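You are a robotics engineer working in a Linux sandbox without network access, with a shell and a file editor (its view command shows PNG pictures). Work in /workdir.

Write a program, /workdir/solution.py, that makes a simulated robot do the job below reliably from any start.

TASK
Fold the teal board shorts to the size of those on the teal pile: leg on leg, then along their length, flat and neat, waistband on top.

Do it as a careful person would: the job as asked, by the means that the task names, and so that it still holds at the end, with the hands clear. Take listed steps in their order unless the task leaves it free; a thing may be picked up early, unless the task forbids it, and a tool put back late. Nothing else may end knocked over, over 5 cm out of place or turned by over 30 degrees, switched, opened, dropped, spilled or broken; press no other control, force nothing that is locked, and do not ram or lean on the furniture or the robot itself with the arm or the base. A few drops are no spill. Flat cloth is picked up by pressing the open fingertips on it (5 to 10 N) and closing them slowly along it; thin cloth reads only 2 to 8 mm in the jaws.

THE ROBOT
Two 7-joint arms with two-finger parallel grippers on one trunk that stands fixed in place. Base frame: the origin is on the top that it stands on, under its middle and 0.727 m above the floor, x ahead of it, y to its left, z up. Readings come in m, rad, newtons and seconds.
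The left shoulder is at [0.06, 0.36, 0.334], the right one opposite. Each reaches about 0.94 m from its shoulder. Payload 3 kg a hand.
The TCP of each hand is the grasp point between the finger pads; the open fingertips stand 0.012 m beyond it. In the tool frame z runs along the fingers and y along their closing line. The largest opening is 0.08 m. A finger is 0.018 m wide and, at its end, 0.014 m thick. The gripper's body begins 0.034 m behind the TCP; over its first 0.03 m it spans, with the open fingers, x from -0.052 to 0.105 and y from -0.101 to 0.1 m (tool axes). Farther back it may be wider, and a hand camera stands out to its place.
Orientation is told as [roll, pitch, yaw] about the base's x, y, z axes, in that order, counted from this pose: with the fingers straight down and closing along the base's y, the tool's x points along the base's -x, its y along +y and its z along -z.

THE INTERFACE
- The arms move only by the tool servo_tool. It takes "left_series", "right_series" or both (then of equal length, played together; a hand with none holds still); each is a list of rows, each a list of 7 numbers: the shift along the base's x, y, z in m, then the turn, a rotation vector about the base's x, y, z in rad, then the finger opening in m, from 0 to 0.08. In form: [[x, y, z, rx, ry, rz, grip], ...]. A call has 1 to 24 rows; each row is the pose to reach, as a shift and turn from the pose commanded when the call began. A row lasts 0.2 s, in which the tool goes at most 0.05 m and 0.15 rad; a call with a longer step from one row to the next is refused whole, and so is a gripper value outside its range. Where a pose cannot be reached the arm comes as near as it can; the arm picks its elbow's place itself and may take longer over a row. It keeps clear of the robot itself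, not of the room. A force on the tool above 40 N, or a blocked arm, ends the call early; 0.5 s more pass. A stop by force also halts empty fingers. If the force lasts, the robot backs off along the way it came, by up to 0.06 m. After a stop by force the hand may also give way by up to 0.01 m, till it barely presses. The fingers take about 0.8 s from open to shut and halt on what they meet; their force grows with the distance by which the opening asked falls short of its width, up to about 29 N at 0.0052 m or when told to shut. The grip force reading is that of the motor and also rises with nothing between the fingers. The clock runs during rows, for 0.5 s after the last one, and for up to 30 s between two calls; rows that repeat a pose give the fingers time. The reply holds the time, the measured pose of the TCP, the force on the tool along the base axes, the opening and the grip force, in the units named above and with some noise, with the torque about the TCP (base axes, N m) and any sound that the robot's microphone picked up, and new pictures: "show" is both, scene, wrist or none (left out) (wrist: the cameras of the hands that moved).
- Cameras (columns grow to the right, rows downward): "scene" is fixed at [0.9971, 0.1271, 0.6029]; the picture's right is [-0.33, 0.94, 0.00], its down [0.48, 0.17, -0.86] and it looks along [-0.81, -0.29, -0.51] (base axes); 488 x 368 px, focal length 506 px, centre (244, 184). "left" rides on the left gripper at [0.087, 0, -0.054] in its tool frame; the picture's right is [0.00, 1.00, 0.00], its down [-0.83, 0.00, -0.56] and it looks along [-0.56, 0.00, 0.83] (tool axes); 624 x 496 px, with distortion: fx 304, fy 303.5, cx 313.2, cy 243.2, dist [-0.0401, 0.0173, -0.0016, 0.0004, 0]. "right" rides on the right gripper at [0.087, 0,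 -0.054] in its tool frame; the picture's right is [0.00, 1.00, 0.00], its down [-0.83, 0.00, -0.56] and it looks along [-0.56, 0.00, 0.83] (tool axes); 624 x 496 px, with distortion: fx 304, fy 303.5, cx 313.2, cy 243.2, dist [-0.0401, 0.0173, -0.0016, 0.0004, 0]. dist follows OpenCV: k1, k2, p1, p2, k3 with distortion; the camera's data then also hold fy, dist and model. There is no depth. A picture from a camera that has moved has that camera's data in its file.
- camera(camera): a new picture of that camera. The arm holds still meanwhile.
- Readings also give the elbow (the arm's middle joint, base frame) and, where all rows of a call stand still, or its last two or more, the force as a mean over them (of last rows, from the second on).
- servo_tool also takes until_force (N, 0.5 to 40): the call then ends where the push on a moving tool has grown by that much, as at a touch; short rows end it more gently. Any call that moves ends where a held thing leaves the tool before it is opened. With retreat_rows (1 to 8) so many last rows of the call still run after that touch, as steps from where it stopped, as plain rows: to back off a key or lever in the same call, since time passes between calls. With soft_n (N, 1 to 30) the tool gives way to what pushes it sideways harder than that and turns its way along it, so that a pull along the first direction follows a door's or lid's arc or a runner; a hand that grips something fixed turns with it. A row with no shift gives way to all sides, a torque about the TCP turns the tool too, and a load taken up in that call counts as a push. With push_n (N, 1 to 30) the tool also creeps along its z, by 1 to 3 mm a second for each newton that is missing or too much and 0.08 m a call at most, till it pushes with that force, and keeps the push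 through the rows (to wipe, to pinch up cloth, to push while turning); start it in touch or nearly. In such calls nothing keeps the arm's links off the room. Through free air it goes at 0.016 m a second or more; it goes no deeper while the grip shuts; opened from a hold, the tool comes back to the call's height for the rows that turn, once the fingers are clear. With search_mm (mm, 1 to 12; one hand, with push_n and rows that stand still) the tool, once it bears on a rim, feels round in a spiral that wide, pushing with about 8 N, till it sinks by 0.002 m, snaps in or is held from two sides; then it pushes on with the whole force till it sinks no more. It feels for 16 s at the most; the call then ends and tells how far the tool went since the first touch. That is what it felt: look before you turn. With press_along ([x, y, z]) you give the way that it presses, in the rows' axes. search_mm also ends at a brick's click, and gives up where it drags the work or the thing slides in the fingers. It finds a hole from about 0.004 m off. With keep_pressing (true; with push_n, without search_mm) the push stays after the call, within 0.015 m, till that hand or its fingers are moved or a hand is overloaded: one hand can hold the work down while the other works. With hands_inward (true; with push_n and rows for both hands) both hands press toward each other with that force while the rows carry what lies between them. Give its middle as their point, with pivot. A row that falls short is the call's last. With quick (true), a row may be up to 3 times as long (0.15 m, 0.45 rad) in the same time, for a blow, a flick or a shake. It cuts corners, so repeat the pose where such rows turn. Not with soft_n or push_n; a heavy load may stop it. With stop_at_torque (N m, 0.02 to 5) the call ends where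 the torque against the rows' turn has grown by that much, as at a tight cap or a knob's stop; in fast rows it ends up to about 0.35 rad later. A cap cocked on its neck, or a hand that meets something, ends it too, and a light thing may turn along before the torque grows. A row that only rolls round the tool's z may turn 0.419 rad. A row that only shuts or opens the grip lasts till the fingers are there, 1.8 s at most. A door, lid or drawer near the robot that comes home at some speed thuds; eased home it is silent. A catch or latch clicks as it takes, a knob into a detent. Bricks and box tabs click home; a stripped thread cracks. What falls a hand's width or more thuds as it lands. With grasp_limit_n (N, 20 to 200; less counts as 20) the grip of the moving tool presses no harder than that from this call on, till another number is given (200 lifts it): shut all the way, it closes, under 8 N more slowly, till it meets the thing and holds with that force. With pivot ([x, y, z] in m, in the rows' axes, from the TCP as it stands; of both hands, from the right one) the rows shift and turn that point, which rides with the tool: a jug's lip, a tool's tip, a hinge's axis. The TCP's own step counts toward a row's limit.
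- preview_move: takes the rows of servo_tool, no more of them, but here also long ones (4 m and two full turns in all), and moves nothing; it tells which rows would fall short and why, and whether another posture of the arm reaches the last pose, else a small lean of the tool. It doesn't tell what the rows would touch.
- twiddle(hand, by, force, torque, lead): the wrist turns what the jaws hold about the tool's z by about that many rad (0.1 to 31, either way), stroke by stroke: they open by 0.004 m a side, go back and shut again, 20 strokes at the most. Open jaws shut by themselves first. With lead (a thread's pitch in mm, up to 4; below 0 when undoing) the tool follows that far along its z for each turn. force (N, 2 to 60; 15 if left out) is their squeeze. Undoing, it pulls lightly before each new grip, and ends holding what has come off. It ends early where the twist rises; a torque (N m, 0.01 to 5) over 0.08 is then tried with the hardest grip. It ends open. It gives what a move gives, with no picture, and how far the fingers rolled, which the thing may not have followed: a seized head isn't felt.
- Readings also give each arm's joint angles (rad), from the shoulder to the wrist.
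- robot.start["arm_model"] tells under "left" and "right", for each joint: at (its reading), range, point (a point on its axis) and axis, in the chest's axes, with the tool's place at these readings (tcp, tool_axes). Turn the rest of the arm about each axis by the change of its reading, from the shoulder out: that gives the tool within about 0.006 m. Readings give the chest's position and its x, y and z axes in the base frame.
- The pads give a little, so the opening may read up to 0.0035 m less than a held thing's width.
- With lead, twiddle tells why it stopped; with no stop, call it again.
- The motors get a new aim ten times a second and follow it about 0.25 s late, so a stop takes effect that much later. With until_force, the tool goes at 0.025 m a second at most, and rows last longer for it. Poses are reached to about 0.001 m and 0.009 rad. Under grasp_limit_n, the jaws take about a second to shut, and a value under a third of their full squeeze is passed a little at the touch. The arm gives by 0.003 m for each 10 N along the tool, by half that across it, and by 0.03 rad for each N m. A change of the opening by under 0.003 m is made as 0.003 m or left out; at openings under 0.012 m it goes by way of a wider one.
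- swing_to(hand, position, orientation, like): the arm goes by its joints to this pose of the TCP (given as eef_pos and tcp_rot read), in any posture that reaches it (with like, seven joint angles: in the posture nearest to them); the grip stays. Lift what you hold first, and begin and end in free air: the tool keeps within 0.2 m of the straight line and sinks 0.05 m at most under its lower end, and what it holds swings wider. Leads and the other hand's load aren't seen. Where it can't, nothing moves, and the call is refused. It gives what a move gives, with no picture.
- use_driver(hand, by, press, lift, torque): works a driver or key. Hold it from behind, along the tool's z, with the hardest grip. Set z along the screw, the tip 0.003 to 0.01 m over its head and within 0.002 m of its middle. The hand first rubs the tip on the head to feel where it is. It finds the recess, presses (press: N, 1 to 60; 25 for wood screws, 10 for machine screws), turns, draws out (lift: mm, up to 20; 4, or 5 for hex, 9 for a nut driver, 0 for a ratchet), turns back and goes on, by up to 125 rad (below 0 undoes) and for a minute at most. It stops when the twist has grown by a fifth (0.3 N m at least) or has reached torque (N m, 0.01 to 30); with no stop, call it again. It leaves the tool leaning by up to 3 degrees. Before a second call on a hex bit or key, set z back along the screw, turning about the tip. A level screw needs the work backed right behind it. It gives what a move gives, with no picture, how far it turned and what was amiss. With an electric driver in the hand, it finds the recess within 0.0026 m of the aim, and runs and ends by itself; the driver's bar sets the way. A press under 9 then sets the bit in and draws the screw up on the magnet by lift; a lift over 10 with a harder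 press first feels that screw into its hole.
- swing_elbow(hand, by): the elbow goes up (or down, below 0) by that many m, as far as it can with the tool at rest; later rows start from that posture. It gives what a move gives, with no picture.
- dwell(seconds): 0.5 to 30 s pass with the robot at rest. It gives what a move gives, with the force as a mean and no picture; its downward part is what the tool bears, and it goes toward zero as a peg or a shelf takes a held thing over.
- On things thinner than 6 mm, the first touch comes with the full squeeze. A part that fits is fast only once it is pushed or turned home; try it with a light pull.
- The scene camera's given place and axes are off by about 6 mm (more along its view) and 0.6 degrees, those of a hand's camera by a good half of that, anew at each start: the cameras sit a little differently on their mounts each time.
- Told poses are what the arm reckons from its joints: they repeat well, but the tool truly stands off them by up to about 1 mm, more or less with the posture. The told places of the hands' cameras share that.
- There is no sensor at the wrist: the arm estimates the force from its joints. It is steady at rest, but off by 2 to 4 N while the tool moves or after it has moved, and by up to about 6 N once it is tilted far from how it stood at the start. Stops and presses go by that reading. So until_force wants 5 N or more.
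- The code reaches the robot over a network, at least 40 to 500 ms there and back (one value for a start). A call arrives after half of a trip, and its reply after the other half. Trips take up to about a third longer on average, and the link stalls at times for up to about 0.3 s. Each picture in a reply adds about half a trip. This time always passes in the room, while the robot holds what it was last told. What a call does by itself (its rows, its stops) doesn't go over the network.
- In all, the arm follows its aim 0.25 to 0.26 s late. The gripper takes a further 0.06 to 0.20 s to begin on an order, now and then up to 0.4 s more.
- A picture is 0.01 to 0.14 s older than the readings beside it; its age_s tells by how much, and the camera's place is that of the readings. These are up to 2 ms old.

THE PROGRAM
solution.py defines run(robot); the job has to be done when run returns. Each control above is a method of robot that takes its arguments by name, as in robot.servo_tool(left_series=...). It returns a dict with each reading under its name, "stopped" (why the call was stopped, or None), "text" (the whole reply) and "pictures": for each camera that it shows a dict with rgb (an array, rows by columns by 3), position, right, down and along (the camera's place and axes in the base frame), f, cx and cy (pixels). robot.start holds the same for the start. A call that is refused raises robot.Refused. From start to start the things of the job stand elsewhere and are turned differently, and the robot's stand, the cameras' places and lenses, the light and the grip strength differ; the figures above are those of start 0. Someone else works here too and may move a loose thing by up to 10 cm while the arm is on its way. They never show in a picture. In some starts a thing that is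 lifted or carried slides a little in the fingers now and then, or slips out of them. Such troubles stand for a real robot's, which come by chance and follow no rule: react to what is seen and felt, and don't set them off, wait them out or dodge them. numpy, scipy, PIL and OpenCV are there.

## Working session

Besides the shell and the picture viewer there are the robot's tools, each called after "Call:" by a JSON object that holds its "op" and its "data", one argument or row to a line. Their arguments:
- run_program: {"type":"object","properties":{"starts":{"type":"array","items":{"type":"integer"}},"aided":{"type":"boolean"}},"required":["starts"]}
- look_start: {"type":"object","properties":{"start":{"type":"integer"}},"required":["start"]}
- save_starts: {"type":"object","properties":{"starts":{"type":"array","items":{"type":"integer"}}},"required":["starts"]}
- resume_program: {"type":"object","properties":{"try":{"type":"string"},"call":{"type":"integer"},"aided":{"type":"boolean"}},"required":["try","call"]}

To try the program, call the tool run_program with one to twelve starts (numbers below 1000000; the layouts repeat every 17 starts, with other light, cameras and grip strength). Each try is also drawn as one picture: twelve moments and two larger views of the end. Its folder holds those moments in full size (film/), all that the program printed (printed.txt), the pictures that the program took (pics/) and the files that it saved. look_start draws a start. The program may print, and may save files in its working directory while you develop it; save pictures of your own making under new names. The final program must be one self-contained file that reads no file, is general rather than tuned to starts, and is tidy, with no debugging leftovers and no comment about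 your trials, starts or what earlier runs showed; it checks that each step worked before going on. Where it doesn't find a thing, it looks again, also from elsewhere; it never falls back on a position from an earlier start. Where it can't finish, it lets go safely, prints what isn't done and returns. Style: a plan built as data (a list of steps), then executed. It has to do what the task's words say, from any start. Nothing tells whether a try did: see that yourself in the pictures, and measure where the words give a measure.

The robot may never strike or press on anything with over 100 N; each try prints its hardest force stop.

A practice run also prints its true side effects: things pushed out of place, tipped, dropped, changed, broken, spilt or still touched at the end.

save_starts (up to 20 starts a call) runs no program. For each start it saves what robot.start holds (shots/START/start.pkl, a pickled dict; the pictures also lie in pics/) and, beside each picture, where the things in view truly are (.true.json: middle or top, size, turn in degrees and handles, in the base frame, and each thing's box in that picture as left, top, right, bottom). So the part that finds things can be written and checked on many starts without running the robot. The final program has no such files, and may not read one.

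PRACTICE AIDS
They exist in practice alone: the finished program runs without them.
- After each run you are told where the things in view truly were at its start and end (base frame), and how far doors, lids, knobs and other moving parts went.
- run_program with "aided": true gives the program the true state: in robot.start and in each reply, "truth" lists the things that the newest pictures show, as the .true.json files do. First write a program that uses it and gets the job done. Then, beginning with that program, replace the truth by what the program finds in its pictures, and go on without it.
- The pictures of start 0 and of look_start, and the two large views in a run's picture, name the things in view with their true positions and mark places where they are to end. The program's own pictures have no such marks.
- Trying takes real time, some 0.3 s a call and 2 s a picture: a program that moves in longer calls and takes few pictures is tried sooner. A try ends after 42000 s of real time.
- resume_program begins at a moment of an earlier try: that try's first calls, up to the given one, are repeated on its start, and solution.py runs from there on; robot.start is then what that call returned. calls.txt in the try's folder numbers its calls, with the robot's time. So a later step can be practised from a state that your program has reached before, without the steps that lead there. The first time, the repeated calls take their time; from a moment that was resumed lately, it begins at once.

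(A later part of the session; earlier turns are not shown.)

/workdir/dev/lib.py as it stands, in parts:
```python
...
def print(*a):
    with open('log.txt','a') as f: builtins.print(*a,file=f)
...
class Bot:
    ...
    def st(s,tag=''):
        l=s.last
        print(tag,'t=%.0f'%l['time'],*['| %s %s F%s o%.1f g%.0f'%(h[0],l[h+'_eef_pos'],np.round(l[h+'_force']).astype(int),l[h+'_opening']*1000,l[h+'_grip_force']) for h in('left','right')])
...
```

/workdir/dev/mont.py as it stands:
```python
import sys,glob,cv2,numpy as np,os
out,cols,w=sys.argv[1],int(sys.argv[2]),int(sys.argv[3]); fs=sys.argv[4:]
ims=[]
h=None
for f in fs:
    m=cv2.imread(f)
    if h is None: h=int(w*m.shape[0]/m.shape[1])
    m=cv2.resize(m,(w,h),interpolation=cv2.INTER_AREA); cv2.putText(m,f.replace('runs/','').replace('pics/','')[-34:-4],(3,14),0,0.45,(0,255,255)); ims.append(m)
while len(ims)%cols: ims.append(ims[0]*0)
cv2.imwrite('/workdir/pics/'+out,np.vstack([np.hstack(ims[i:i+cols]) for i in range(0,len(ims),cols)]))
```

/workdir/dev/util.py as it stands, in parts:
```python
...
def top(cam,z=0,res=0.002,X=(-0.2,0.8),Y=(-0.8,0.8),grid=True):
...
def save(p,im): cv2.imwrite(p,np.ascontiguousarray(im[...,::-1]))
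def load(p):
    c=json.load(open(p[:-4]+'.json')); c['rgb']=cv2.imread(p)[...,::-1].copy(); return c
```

Call:
{"op": "run_program", "data": {
  "starts": [9,13,12,3],
  "aided": true
}}

```text
start 9: the program ran to its end; ended at 81 s after 26 calls; force stops 0; side effects: none; picture: runs/010_start9/film.png
truly, at the start (base frame, m): board shorts middle [0.339, -0.016, -0.005], its own corners (two of the hem, then the upper outer ends) [[0.582, -0.329, -0.001], [0.572, 0.305, -0.001], [0.094, 0.179, 0.0], [0.101, -0.214, 0.003]], the middle of its top edge [0.097, -0.019, -0.006], 100% lying open; folded board shorts middle [0.352, 0.468, 0.017], turned 89.0 degrees; folded board shorts middle [0.36, 0.479, 0.0], turned 87.0 degrees
truly, at the end (base frame, m): board shorts middle [0.433, 0.056, 0.003], its own corners (two of the hem, then the upper outer ends) [[0.416, -0.122, -0.006], [0.372, -0.102, 0.004], [0.286, -0.017, -0.006], [0.293, -0.027, 0.026]], the middle of its top edge [0.256, 0.15, 0.01], 32% lying open

start 13: the program ran to its end; ended at 82 s after 26 calls; force stops 0; side effects: none; picture: runs/010_start13/film.png
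truly, at the start (base frame, m): board shorts middle [0.345, 0.043, -0.002], its own corners (two of the hem, then the upper outer ends) [[0.622, -0.242, 0.002], [0.542, 0.387, 0.002], [0.081, 0.209, 0.002], [0.131, -0.181, 0.006]], the middle of its top edge [0.106, 0.012, -0.003], 100% lying open; folded board shorts middle [0.286, 0.52, 0.02], turned 100.0 degrees; folded board shorts middle [0.291, 0.533, 0.003], turned 97.0 degrees
truly, at the end (base frame, m): board shorts middle [0.447, 0.059, 0.005], its own corners (two of the hem, then the upper outer ends) [[0.425, -0.118, -0.003], [0.395, -0.102, 0.008], [0.3, -0.018, -0.003], [0.311, -0.034, 0.023]], the middle of its top edge [0.266, 0.148, 0.012], 32% lying open

start 12: the program ran to its end; ended at 76 s after 26 calls; force stops 0; side effects: none; picture: runs/010_start12/film.png
truly, at the start (base frame, m): board shorts middle [0.346, -0.013, 0.001], its own corners (two of the hem, then the upper outer ends) [[0.599, -0.318, 0.005], [0.569, 0.316, 0.005], [0.095, 0.174, 0.006], [0.115, -0.219, 0.009]], the middle of its top edge [0.105, -0.024, 0.0], 100% lying open; folded board shorts middle [0.298, 0.483, 0.023], turned 99.0 degrees; folded board shorts middle [0.302, 0.493, 0.006], turned 96.0 degrees
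truly, at the end (base frame, m): board shorts middle [0.45, 0.057, 0.009], its own corners (two of the hem, then the upper outer ends) [[0.427, -0.116, 0.0], [0.398, -0.112, 0.016], [0.304, -0.026, 0.001], [0.314, -0.029, 0.024]], the middle of its top edge [0.27, 0.154, 0.009], 31% lying open

start 3: the program ran to its end; ended at 70 s after 26 calls; force stops 0; side effects: none; picture: runs/010_start3/film.png
truly, at the start (base frame, m): board shorts middle [0.339, -0.033, -0.005], its own corners (two of the hem, then the upper outer ends) [[0.55, -0.369, -0.002], [0.602, 0.263, -0.002], [0.115, 0.185, -0.001], [0.083, -0.207, 0.003]], the middle of its top edge [0.098, -0.013, -0.006], 100% lying open
truly, at the end (base frame, m): board shorts middle [0.443, 0.06, 0.001], its own corners (two of the hem, then the upper outer ends) [[0.418, -0.116, -0.007], [0.387, -0.102, 0.005], [0.298, -0.019, -0.006], [0.305, -0.03, 0.013]], the middle of its top edge [0.265, 0.158, 0.007], 32% lying open
```

```bash
cd /workdir; F=""; for R in runs/010_*; do echo $R; tail -n +2 $R/log.txt; S=($(ls $R/pics/*scene.png)); F="$F ${S[3]/scene/right} ${S[4]} ${S[-1]} ${S[-1]/scene/left}"; done; python3 dev/mont.py m.png 4 440 $F
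```

```text
runs/010_start12
shut t=26 | l [0.5398, -0.0031, 0.0134] F[-2  1  6] o4.9 g4 | r [0.1405, -0.0207, 0.0148] F[1 2 6] o5.3 g27
sweep t=31 | l [0.5147, -0.2497, 0.3065] F[-2  1  0] o4.9 g3 | r [0.1403, -0.1106, 0.307] F[ 0  1 -1] o5.1 g27
   T [[0.569, -0.296, 0.041], [0.581, -0.257, 0.039], [0.128, -0.084, 0.116], [0.113, -0.125, 0.119]] [0.11, -0.101, 0.309] 0.314 0.12
sweep t=36 | l [0.5378, 0.1706, 0.0354] F[-2 -2  1] o4.9 g3 | r [0.1399, 0.1204, 0.0349] F[-1  1  2] o5.1 g27
   T [[0.63, -0.076, 0.029], [0.627, -0.072, 0.0], [0.138, -0.049, 0.001], [0.141, -0.055, 0.02]] [0.109, 0.116, 0.038] 0.043 0.47
   T [[0.63, -0.077, 0.029], [0.627, -0.072, 0.0], [0.138, -0.049, 0.0], [0.141, -0.055, 0.018]] [0.105, 0.135, 0.01] 0.034 0.49
-0.0009999999999996678 -0.2659999999999999
shut t=59 | l [0.3783, 0.1567, 0.0175] F[ 0 -1  6] o7.0 g17 | r [0.4141, -0.0475, 0.0187] F[-2  4  6] o8.2 g21
sweep t=64 | l [0.217, 0.13, 0.238] F[ 1 -2 -1] o6.5 g16 | r [0.2553, -0.0789, 0.237] F[-1  2  0] o7.5 g19
   T [[0.329, -0.13, 0.057], [0.292, -0.132, 0.04], [0.181, -0.049, 0.0], [0.176, -0.058, 0.011]] [0.136, 0.126, 0.006] 0.252 0.12
sweep t=68 | l [0.523, 0.1833, 0.0403] F[-2 -1  0] o6.5 g16 | r [0.56, -0.0227, 0.04] F[-3  3  0] o7.5 g19
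   T [[0.426, -0.116, 0.0], [0.397, -0.112, 0.017], [0.303, -0.026, 0.001], [0.315, -0.027, 0.03]] [0.27, 0.153, 0.016] 0.054 0.29
   T [[0.427, -0.116, 0.0], [0.398, -0.112, 0.016], [0.304, -0.026, 0.001], [0.314, -0.029, 0.024]] [0.27, 0.154, 0.009] 0.038 0.31
486.7551636695862
runs/010_start13
shut t=26 | l [0.538, 0.067, 0.0105] F[-2  3  7] o4.2 g8 | r [0.1413, 0.0193, 0.0123] F[3 0 7] o5.2 g42
sweep t=32 | l [0.5158, -0.2494, 0.3035] F[ 0  2 -1] o4.2 g8 | r [0.1408, -0.1115, 0.303] F[ 1  0 -1] o5.0 g42
   T [[0.571, -0.291, 0.036], [0.58, -0.252, 0.036], [0.124, -0.086, 0.12], [0.111, -0.133, 0.116]] [0.113, -0.097, 0.305] 0.31 0.12
sweep t=37 | l [0.5378, 0.1697, 0.0313] F[-2  0  1] o4.4 g8 | r [0.1409, 0.1211, 0.0316] F[ 1 -1  1] o4.8 g42
   T [[0.63, -0.08, 0.016], [0.622, -0.066, -0.003], [0.135, -0.043, -0.003], [0.141, -0.057, 0.02]] [0.109, 0.121, 0.032] 0.039 0.48
   T [[0.631, -0.08, 0.016], [0.623, -0.064, -0.003], [0.137, -0.044, -0.003], [0.142, -0.057, 0.018]] [0.106, 0.131, 0.009] 0.024 0.51
0.0050000000000003375 -0.2669999999999999
shut t=65 | l [0.3779, 0.1591, 0.0126] F[-2  1  7] o6.2 g28 | r [0.417, -0.0534, 0.0127] F[1 1 7] o8.8 g14
sweep t=69 | l [0.2178, 0.1316, 0.2331] F[ 0  1 -1] o6.2 g28 | r [0.2548, -0.084, 0.2333] F[-1  2  0] o7.6 g8
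   T [[0.318, -0.136, 0.05], [0.27, -0.126, 0.036], [0.178, -0.042, -0.004], [0.176, -0.062, 0.004]] [0.132, 0.122, 0.003] 0.248 0.12
sweep t=75 | l [0.5224, 0.1851, 0.0365] F[0 1 1] o6.0 g28 | r [0.5616, -0.0276, 0.0357] F[-2  0  1] o7.6 g8
   T [[0.425, -0.118, -0.003], [0.395, -0.102, 0.009], [0.3, -0.02, -0.003], [0.312, -0.035, 0.025]] [0.265, 0.146, 0.013] 0.048 0.3
   T [[0.425, -0.118, -0.003], [0.395, -0.102, 0.008], [0.3, -0.018, -0.003], [0.311, -0.034, 0.023]] [0.266, 0.148, 0.012] 0.031 0.32
551.9275531768799
runs/010_start3
shut t=23 | l [0.5323, -0.0495, 0.0061] F[0 0 7] o3.9 g21 | r [0.1343, -0.0138, 0.0085] F[ 0 -2  8] o5.7 g22
sweep t=28 | l [0.5084, -0.2495, 0.2989] F[-2  0 -3] o3.9 g21 | r [0.1338, -0.1104, 0.3014] F[0 0 0] o5.4 g22
   T [[0.563, -0.291, 0.033], [0.574, -0.251, 0.033], [0.119, -0.084, 0.114], [0.105, -0.128, 0.114]] [0.103, -0.1, 0.304] 0.309 0.12
sweep t=34 | l [0.5312, 0.1704, 0.0289] F[-1  0 -1] o3.9 g22 | r [0.1343, 0.1202, 0.0275] F[ 1 -1  0] o5.1 g22
   T [[0.625, -0.077, 0.017], [0.619, -0.066, -0.007], [0.132, -0.048, -0.006], [0.136, -0.057, 0.016]] [0.102, 0.116, 0.03] 0.037 0.48
   T [[0.625, -0.079, 0.016], [0.619, -0.066, -0.007], [0.132, -0.048, -0.007], [0.136, -0.057, 0.015]] [0.099, 0.131, 0.006] 0.024 0.5
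-0.0029999999999996696 -0.2709999999999999
STOP stopped in row 6 (left hand): the held thing left the tool; the commanded pose is now the measured one
shut t=55 | l [0.3727, 0.1515, 0.0106] F[1 0 3] o14.7 g4 | r [0.4094, -0.0577, 0.0108] F[2 0 4] o16.2 g1
sweep t=59 | l [0.2117, 0.1225, 0.232] F[ 0  0 -2] o7.2 g17 | r [0.2498, -0.0865, 0.232] F[ 0  1 -1] o8.7 g22
   T [[0.322, -0.125, 0.05], [0.276, -0.124, 0.034], [0.178, -0.042, -0.007], [0.169, -0.058, -0.001]] [0.131, 0.13, -0.001] 0.246 0.11
sweep t=64 | l [0.517, 0.1781, 0.0331] F[0 0 0] o7.2 g16 | r [0.5547, -0.0324, 0.0331] F[0 0 2] o8.7 g22
   T [[0.417, -0.116, -0.007], [0.387, -0.103, 0.006], [0.297, -0.02, -0.006], [0.304, -0.031, 0.016]] [0.264, 0.157, 0.008] 0.047 0.3
   T [[0.418, -0.116, -0.007], [0.387, -0.102, 0.005], [0.298, -0.019, -0.006], [0.305, -0.03, 0.013]] [0.265, 0.158, 0.007] 0.028 0.32
431.9788362979889
runs/010_start9
shut t=27 | l [0.5329, -0.012, 0.0076] F[-2  1  7] o4.3 g6 | r [0.1325, -0.0168, 0.0084] F[ 2 -1  8] o4.7 g23
sweep t=32 | l [0.5062, -0.2503, 0.3008] F[-2  1  0] o4.3 g6 | r [0.1326, -0.1106, 0.3014] F[ 0 -1  0] o4.6 g23
   T [[0.558, -0.291, 0.033], [0.577, -0.253, 0.035], [0.123, -0.081, 0.111], [0.1, -0.141, 0.114]] [0.102, -0.102, 0.297] 0.307 0.14
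sweep t=38 | l [0.5302, 0.1698, 0.0289] F[-4  1  0] o4.3 g6 | r [0.1323, 0.1204, 0.0291] F[0 0 2] o4.6 g22
   T [[0.615, -0.082, 0.005], [0.618, -0.064, -0.006], [0.132, -0.047, -0.006], [0.134, -0.056, 0.025]] [0.1, 0.114, 0.025] 0.035 0.49
   T [[0.615, -0.085, 0.006], [0.618, -0.064, -0.006], [0.132, -0.047, -0.006], [0.134, -0.057, 0.023]] [0.097, 0.126, 0.007] 0.025 0.52
0.001000000000000334 -0.2679999999999999
shut t=65 | l [0.37, 0.1501, 0.0106] F[-1 -1  7] o7.0 g17 | r [0.4078, -0.0597, 0.0098] F[1 1 7] o6.6 g9
sweep t=69 | l [0.2085, 0.1225, 0.2311] F[-1 -2  0] o7.0 g18 | r [0.2469, -0.0893, 0.2304] F[-2  0 -1] o6.4 g8
   T [[0.311, -0.132, 0.049], [0.265, -0.121, 0.019], [0.167, -0.041, -0.006], [0.159, -0.06, 0.003]] [0.119, 0.122, 0.002] 0.243 0.12
sweep t=74 | l [0.5149, 0.1766, 0.0346] F[-2 -2  1] o6.8 g17 | r [0.5531, -0.034, 0.034] F[-2  0  2] o6.5 g9
   T [[0.415, -0.122, -0.006], [0.372, -0.102, 0.004], [0.286, -0.018, -0.005], [0.294, -0.026, 0.032]] [0.254, 0.149, 0.012] 0.046 0.31
   T [[0.416, -0.122, -0.006], [0.372, -0.102, 0.004], [0.286, -0.017, -0.006], [0.293, -0.027, 0.026]] [0.256, 0.15, 0.01] 0.028 0.32
512.0833458900452
```

View /workdir/pics/m.png

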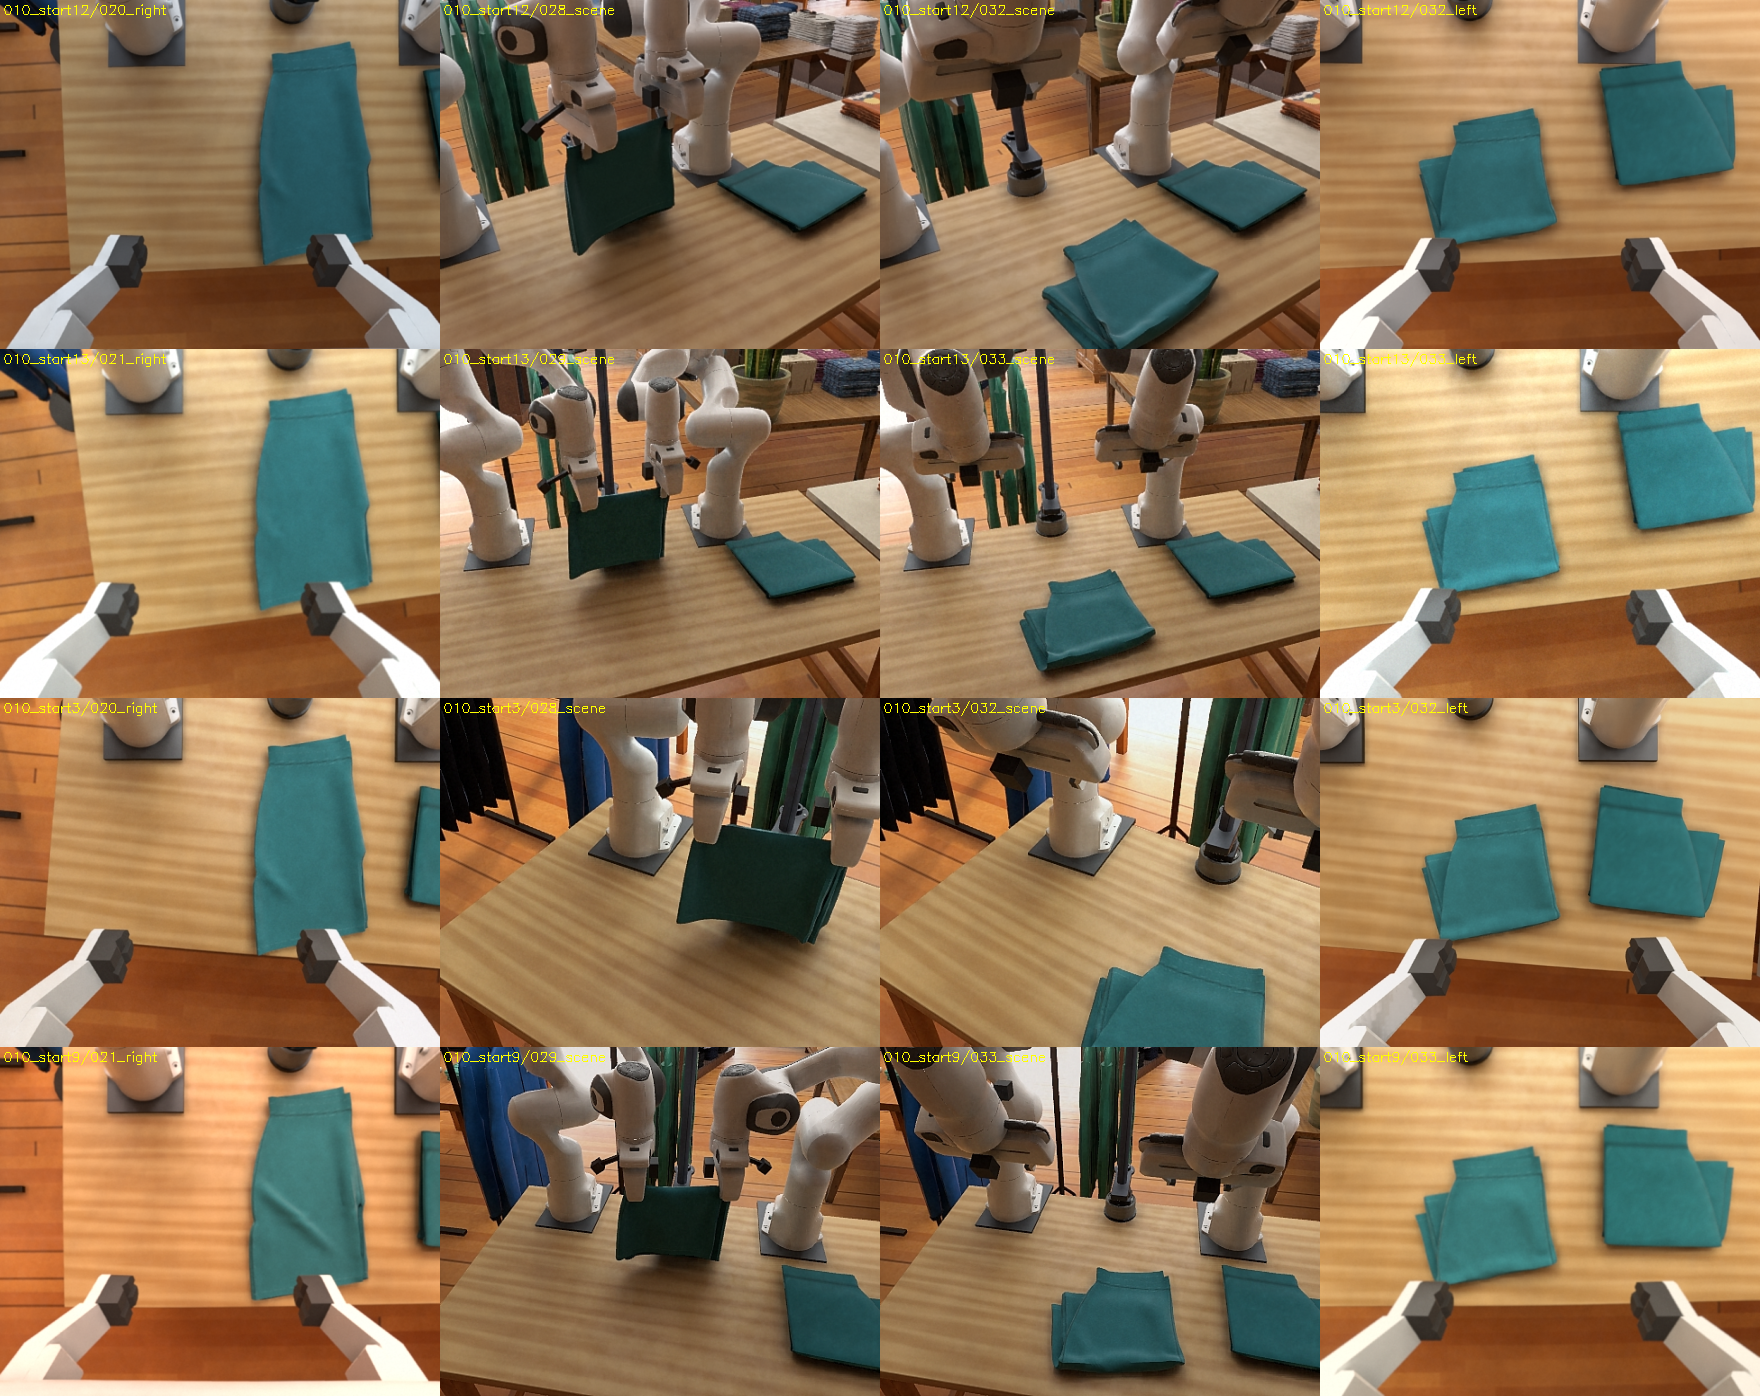

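```bash
cd /workdir; python3 - <<'E'
import sys; sys.path.insert(0,'dev')
from util import *
ims=[]
for R in sorted(glob.glob('runs/010_*')):
    p=sorted(glob.glob(R+'/pics/*left.png'))[-1]
    im=top(load(p),0.01,0.001,(0.1,0.66),(-0.2,0.72),False); f=im.astype(float)
    m=((f[...,1]+f[...,2])/2>f[...,0]*1.2+3).astype('u1')
    for c in cv2.findContours(m,0,1)[0]:
        if cv2.contourArea(c)>9999: print(R,np.round(cv2.minAreaRect(c)[1]),cv2.contourArea(c))
    ims.append(im)
save('pics/t.png',np.vstack([np.hstack(ims[:2]),np.hstack(ims[2:])]))
E
```

```text
runs/010_start12 [285. 297.] 72875.0
runs/010_start12 [282. 308.] 74399.0
runs/010_start13 [287. 298.] 74704.0
runs/010_start13 [285. 312.] 75881.5
runs/010_start3 [281. 297.] 73793.0
runs/010_start3 [309. 282.] 74529.5
runs/010_start9 [286. 309.] 75772.5
runs/010_start9 [311. 284.] 75945.5
```

View /workdir/pics/t.png

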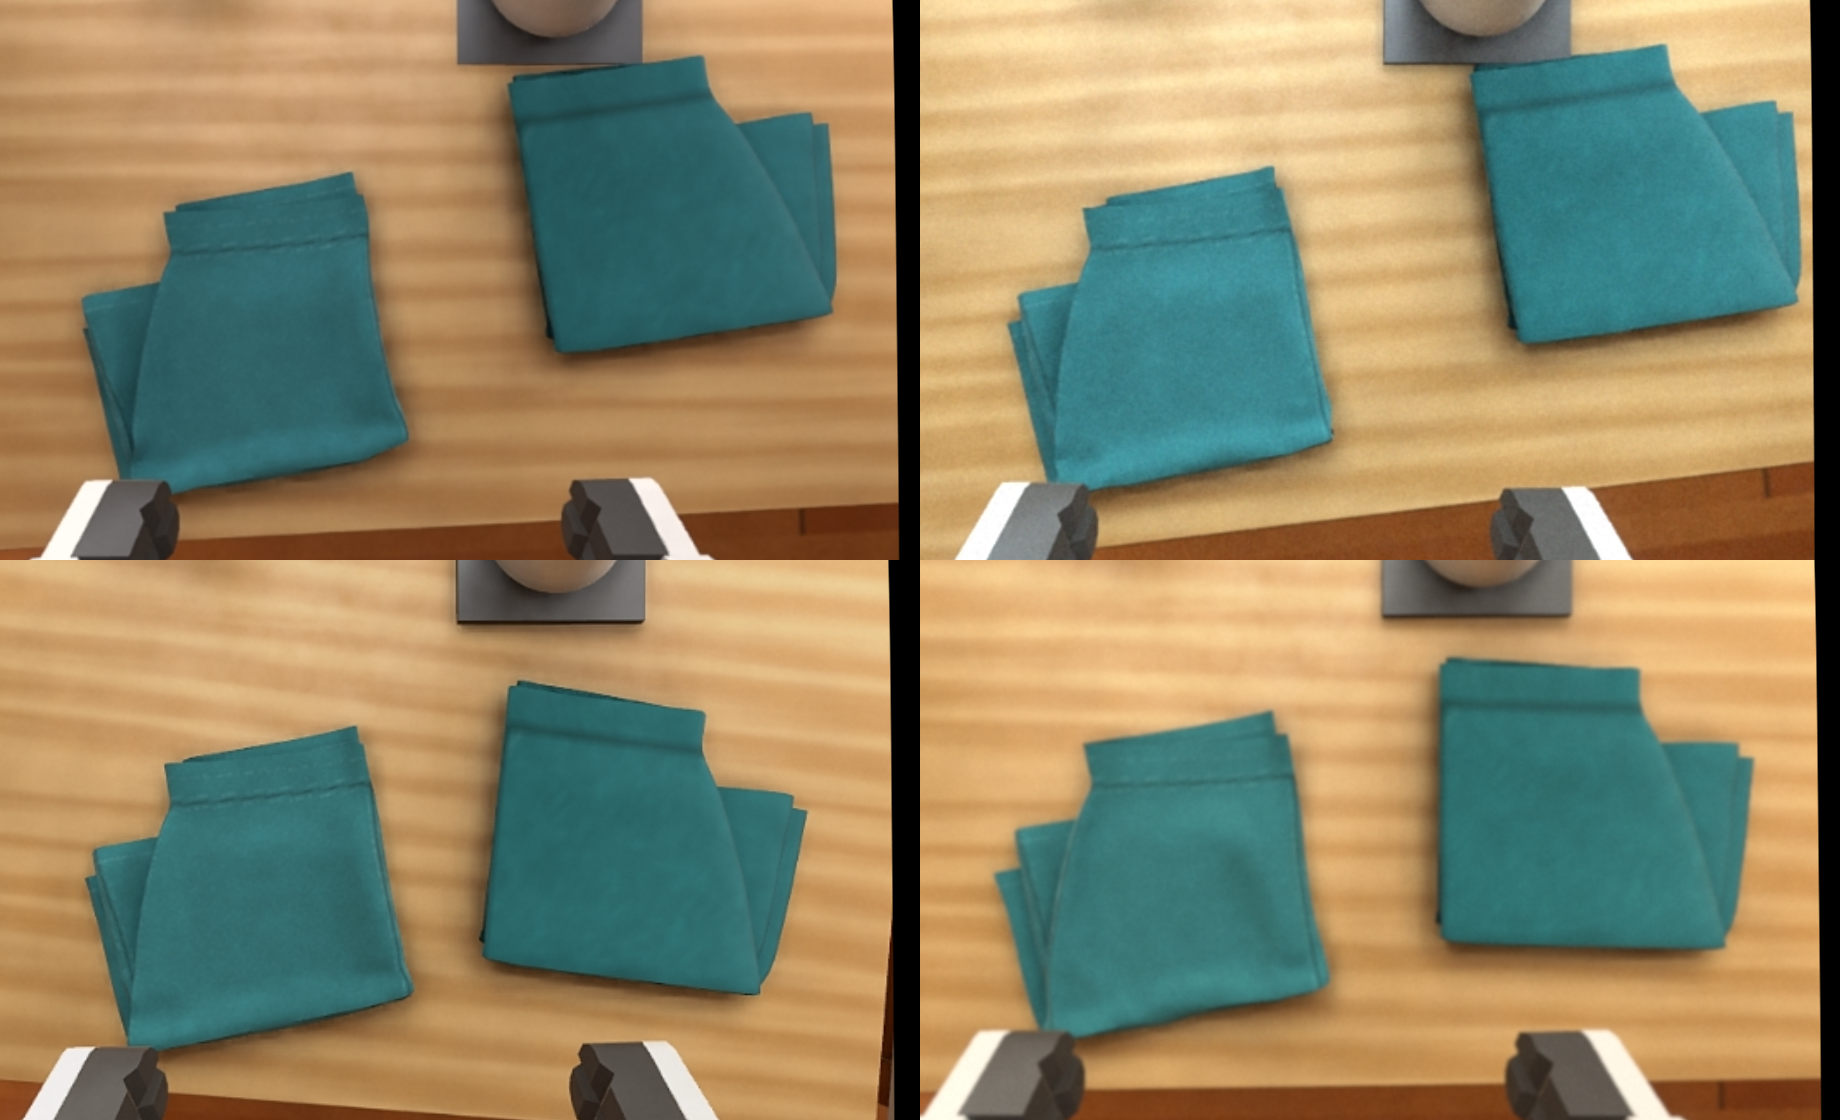

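```bash
cd /workdir; cat runs/010_start12/calls.txt | awk '{printf "%s:%s ",$1,$2}'; cat > dev/e8.py <<'E'
def run(robot):
    b=Bot(robot); b.floor=0.0; b.st('start')
    def hold(g,n=2,**k):
        b.last=robot.servo_tool(left_series=[[0,0,0,0,0,0,g]]*n,**k); b.st(str((g,k,b.last['stopped'])))
    hold(0)
    hold(0,grasp_limit_n=200)
    hold(0,grasp_limit_n=30)
    hold(0,grasp_limit_n=200)
    hold(0.002)
    hold(0)
    hold(0.012,push_n=7)
    hold(0,4,push_n=7)
    hold(0)
E
cat dev/lib.py dev/e8.py > solution.py
```

```text
1:3.8 2:6.5 3:8.1 4:9.2 5:12.2 6:13.2 7:14.5 8:15.9 9:17.2 10:25.8 11:31.1 12:36.5 13:38.1 14:39.8 15:43.3 16:46.2 17:50.3 18:51.8 19:53.8 20:55.1 21:59.2 22:63.8 23:68.5 24:70.3 25:71.6 26:75.1 
```

Call:
{"op": "resume_program", "data": {
  "try": "runs/010_start12",
  "call": 10,
  "aided": true
}}

```text
start 12: the program ran to its end; ended at 43 s after 9 calls; force stops 0; side effects: surf shorts is still touched; picture: runs/011_start12/film.png
truly, at the start (base frame, m): board shorts middle [0.346, -0.013, 0.001], its own corners (two of the hem, then the upper outer ends) [[0.599, -0.318, 0.005], [0.569, 0.316, 0.005], [0.095, 0.174, 0.006], [0.115, -0.219, 0.009]], the middle of its top edge [0.105, -0.024, 0.0], 100% lying open; folded board shorts middle [0.298, 0.483, 0.023], turned 99.0 degrees; folded board shorts middle [0.302, 0.493, 0.006], turned 96.0 degrees
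truly, at the end (base frame, m): board shorts middle [0.356, -0.012, 0.002], its own corners (two of the hem, then the upper outer ends) [[0.618, -0.255, 0.007], [0.596, 0.251, 0.008], [0.111, 0.157, 0.005], [0.127, -0.198, 0.009]], the middle of its top edge [0.11, -0.024, 0.018], 91% lying open
```

```bash
cd /workdir; cat runs/011*/log.txt | cut -d'|' -f1,2
```

```text
start t=26 | l [0.5398, -0.003, 0.0134] F[-2  1  6] o4.9 g3 
(0, {}, None) t=27 | l [0.5398, -0.003, 0.0133] F[-3  1  6] o4.9 g4 
(0, {'grasp_limit_n': 200}, None) t=28 | l [0.5398, -0.003, 0.0133] F[-2  2  6] o4.9 g4 
(0, {'grasp_limit_n': 30}, None) t=29 | l [0.5398, -0.003, 0.0133] F[-3  1  6] o4.9 g4 
(0, {'grasp_limit_n': 200}, None) t=30 | l [0.5398, -0.003, 0.0134] F[-2  1  6] o4.9 g5 
(0.002, {}, None) t=33 | l [0.5393, -0.0031, 0.0141] F[-1  0  1] o4.3 g10 
(0, {}, None) t=34 | l [0.5392, -0.0031, 0.0143] F[-1  0  1] o3.7 g27 
(0.012, {'push_n': 7}, None) t=36 | l [0.5393, -0.0033, 0.0136] F[0 0 4] o12.1 g0 
(0, {'push_n': 7}, None) t=42 | l [0.5395, -0.0033, 0.0135] F[-2  1  8] o4.6 g7 
(0, {}, None) t=43 | l [0.5395, -0.0033, 0.0135] F[-2  1  7] o4.6 g6 
```

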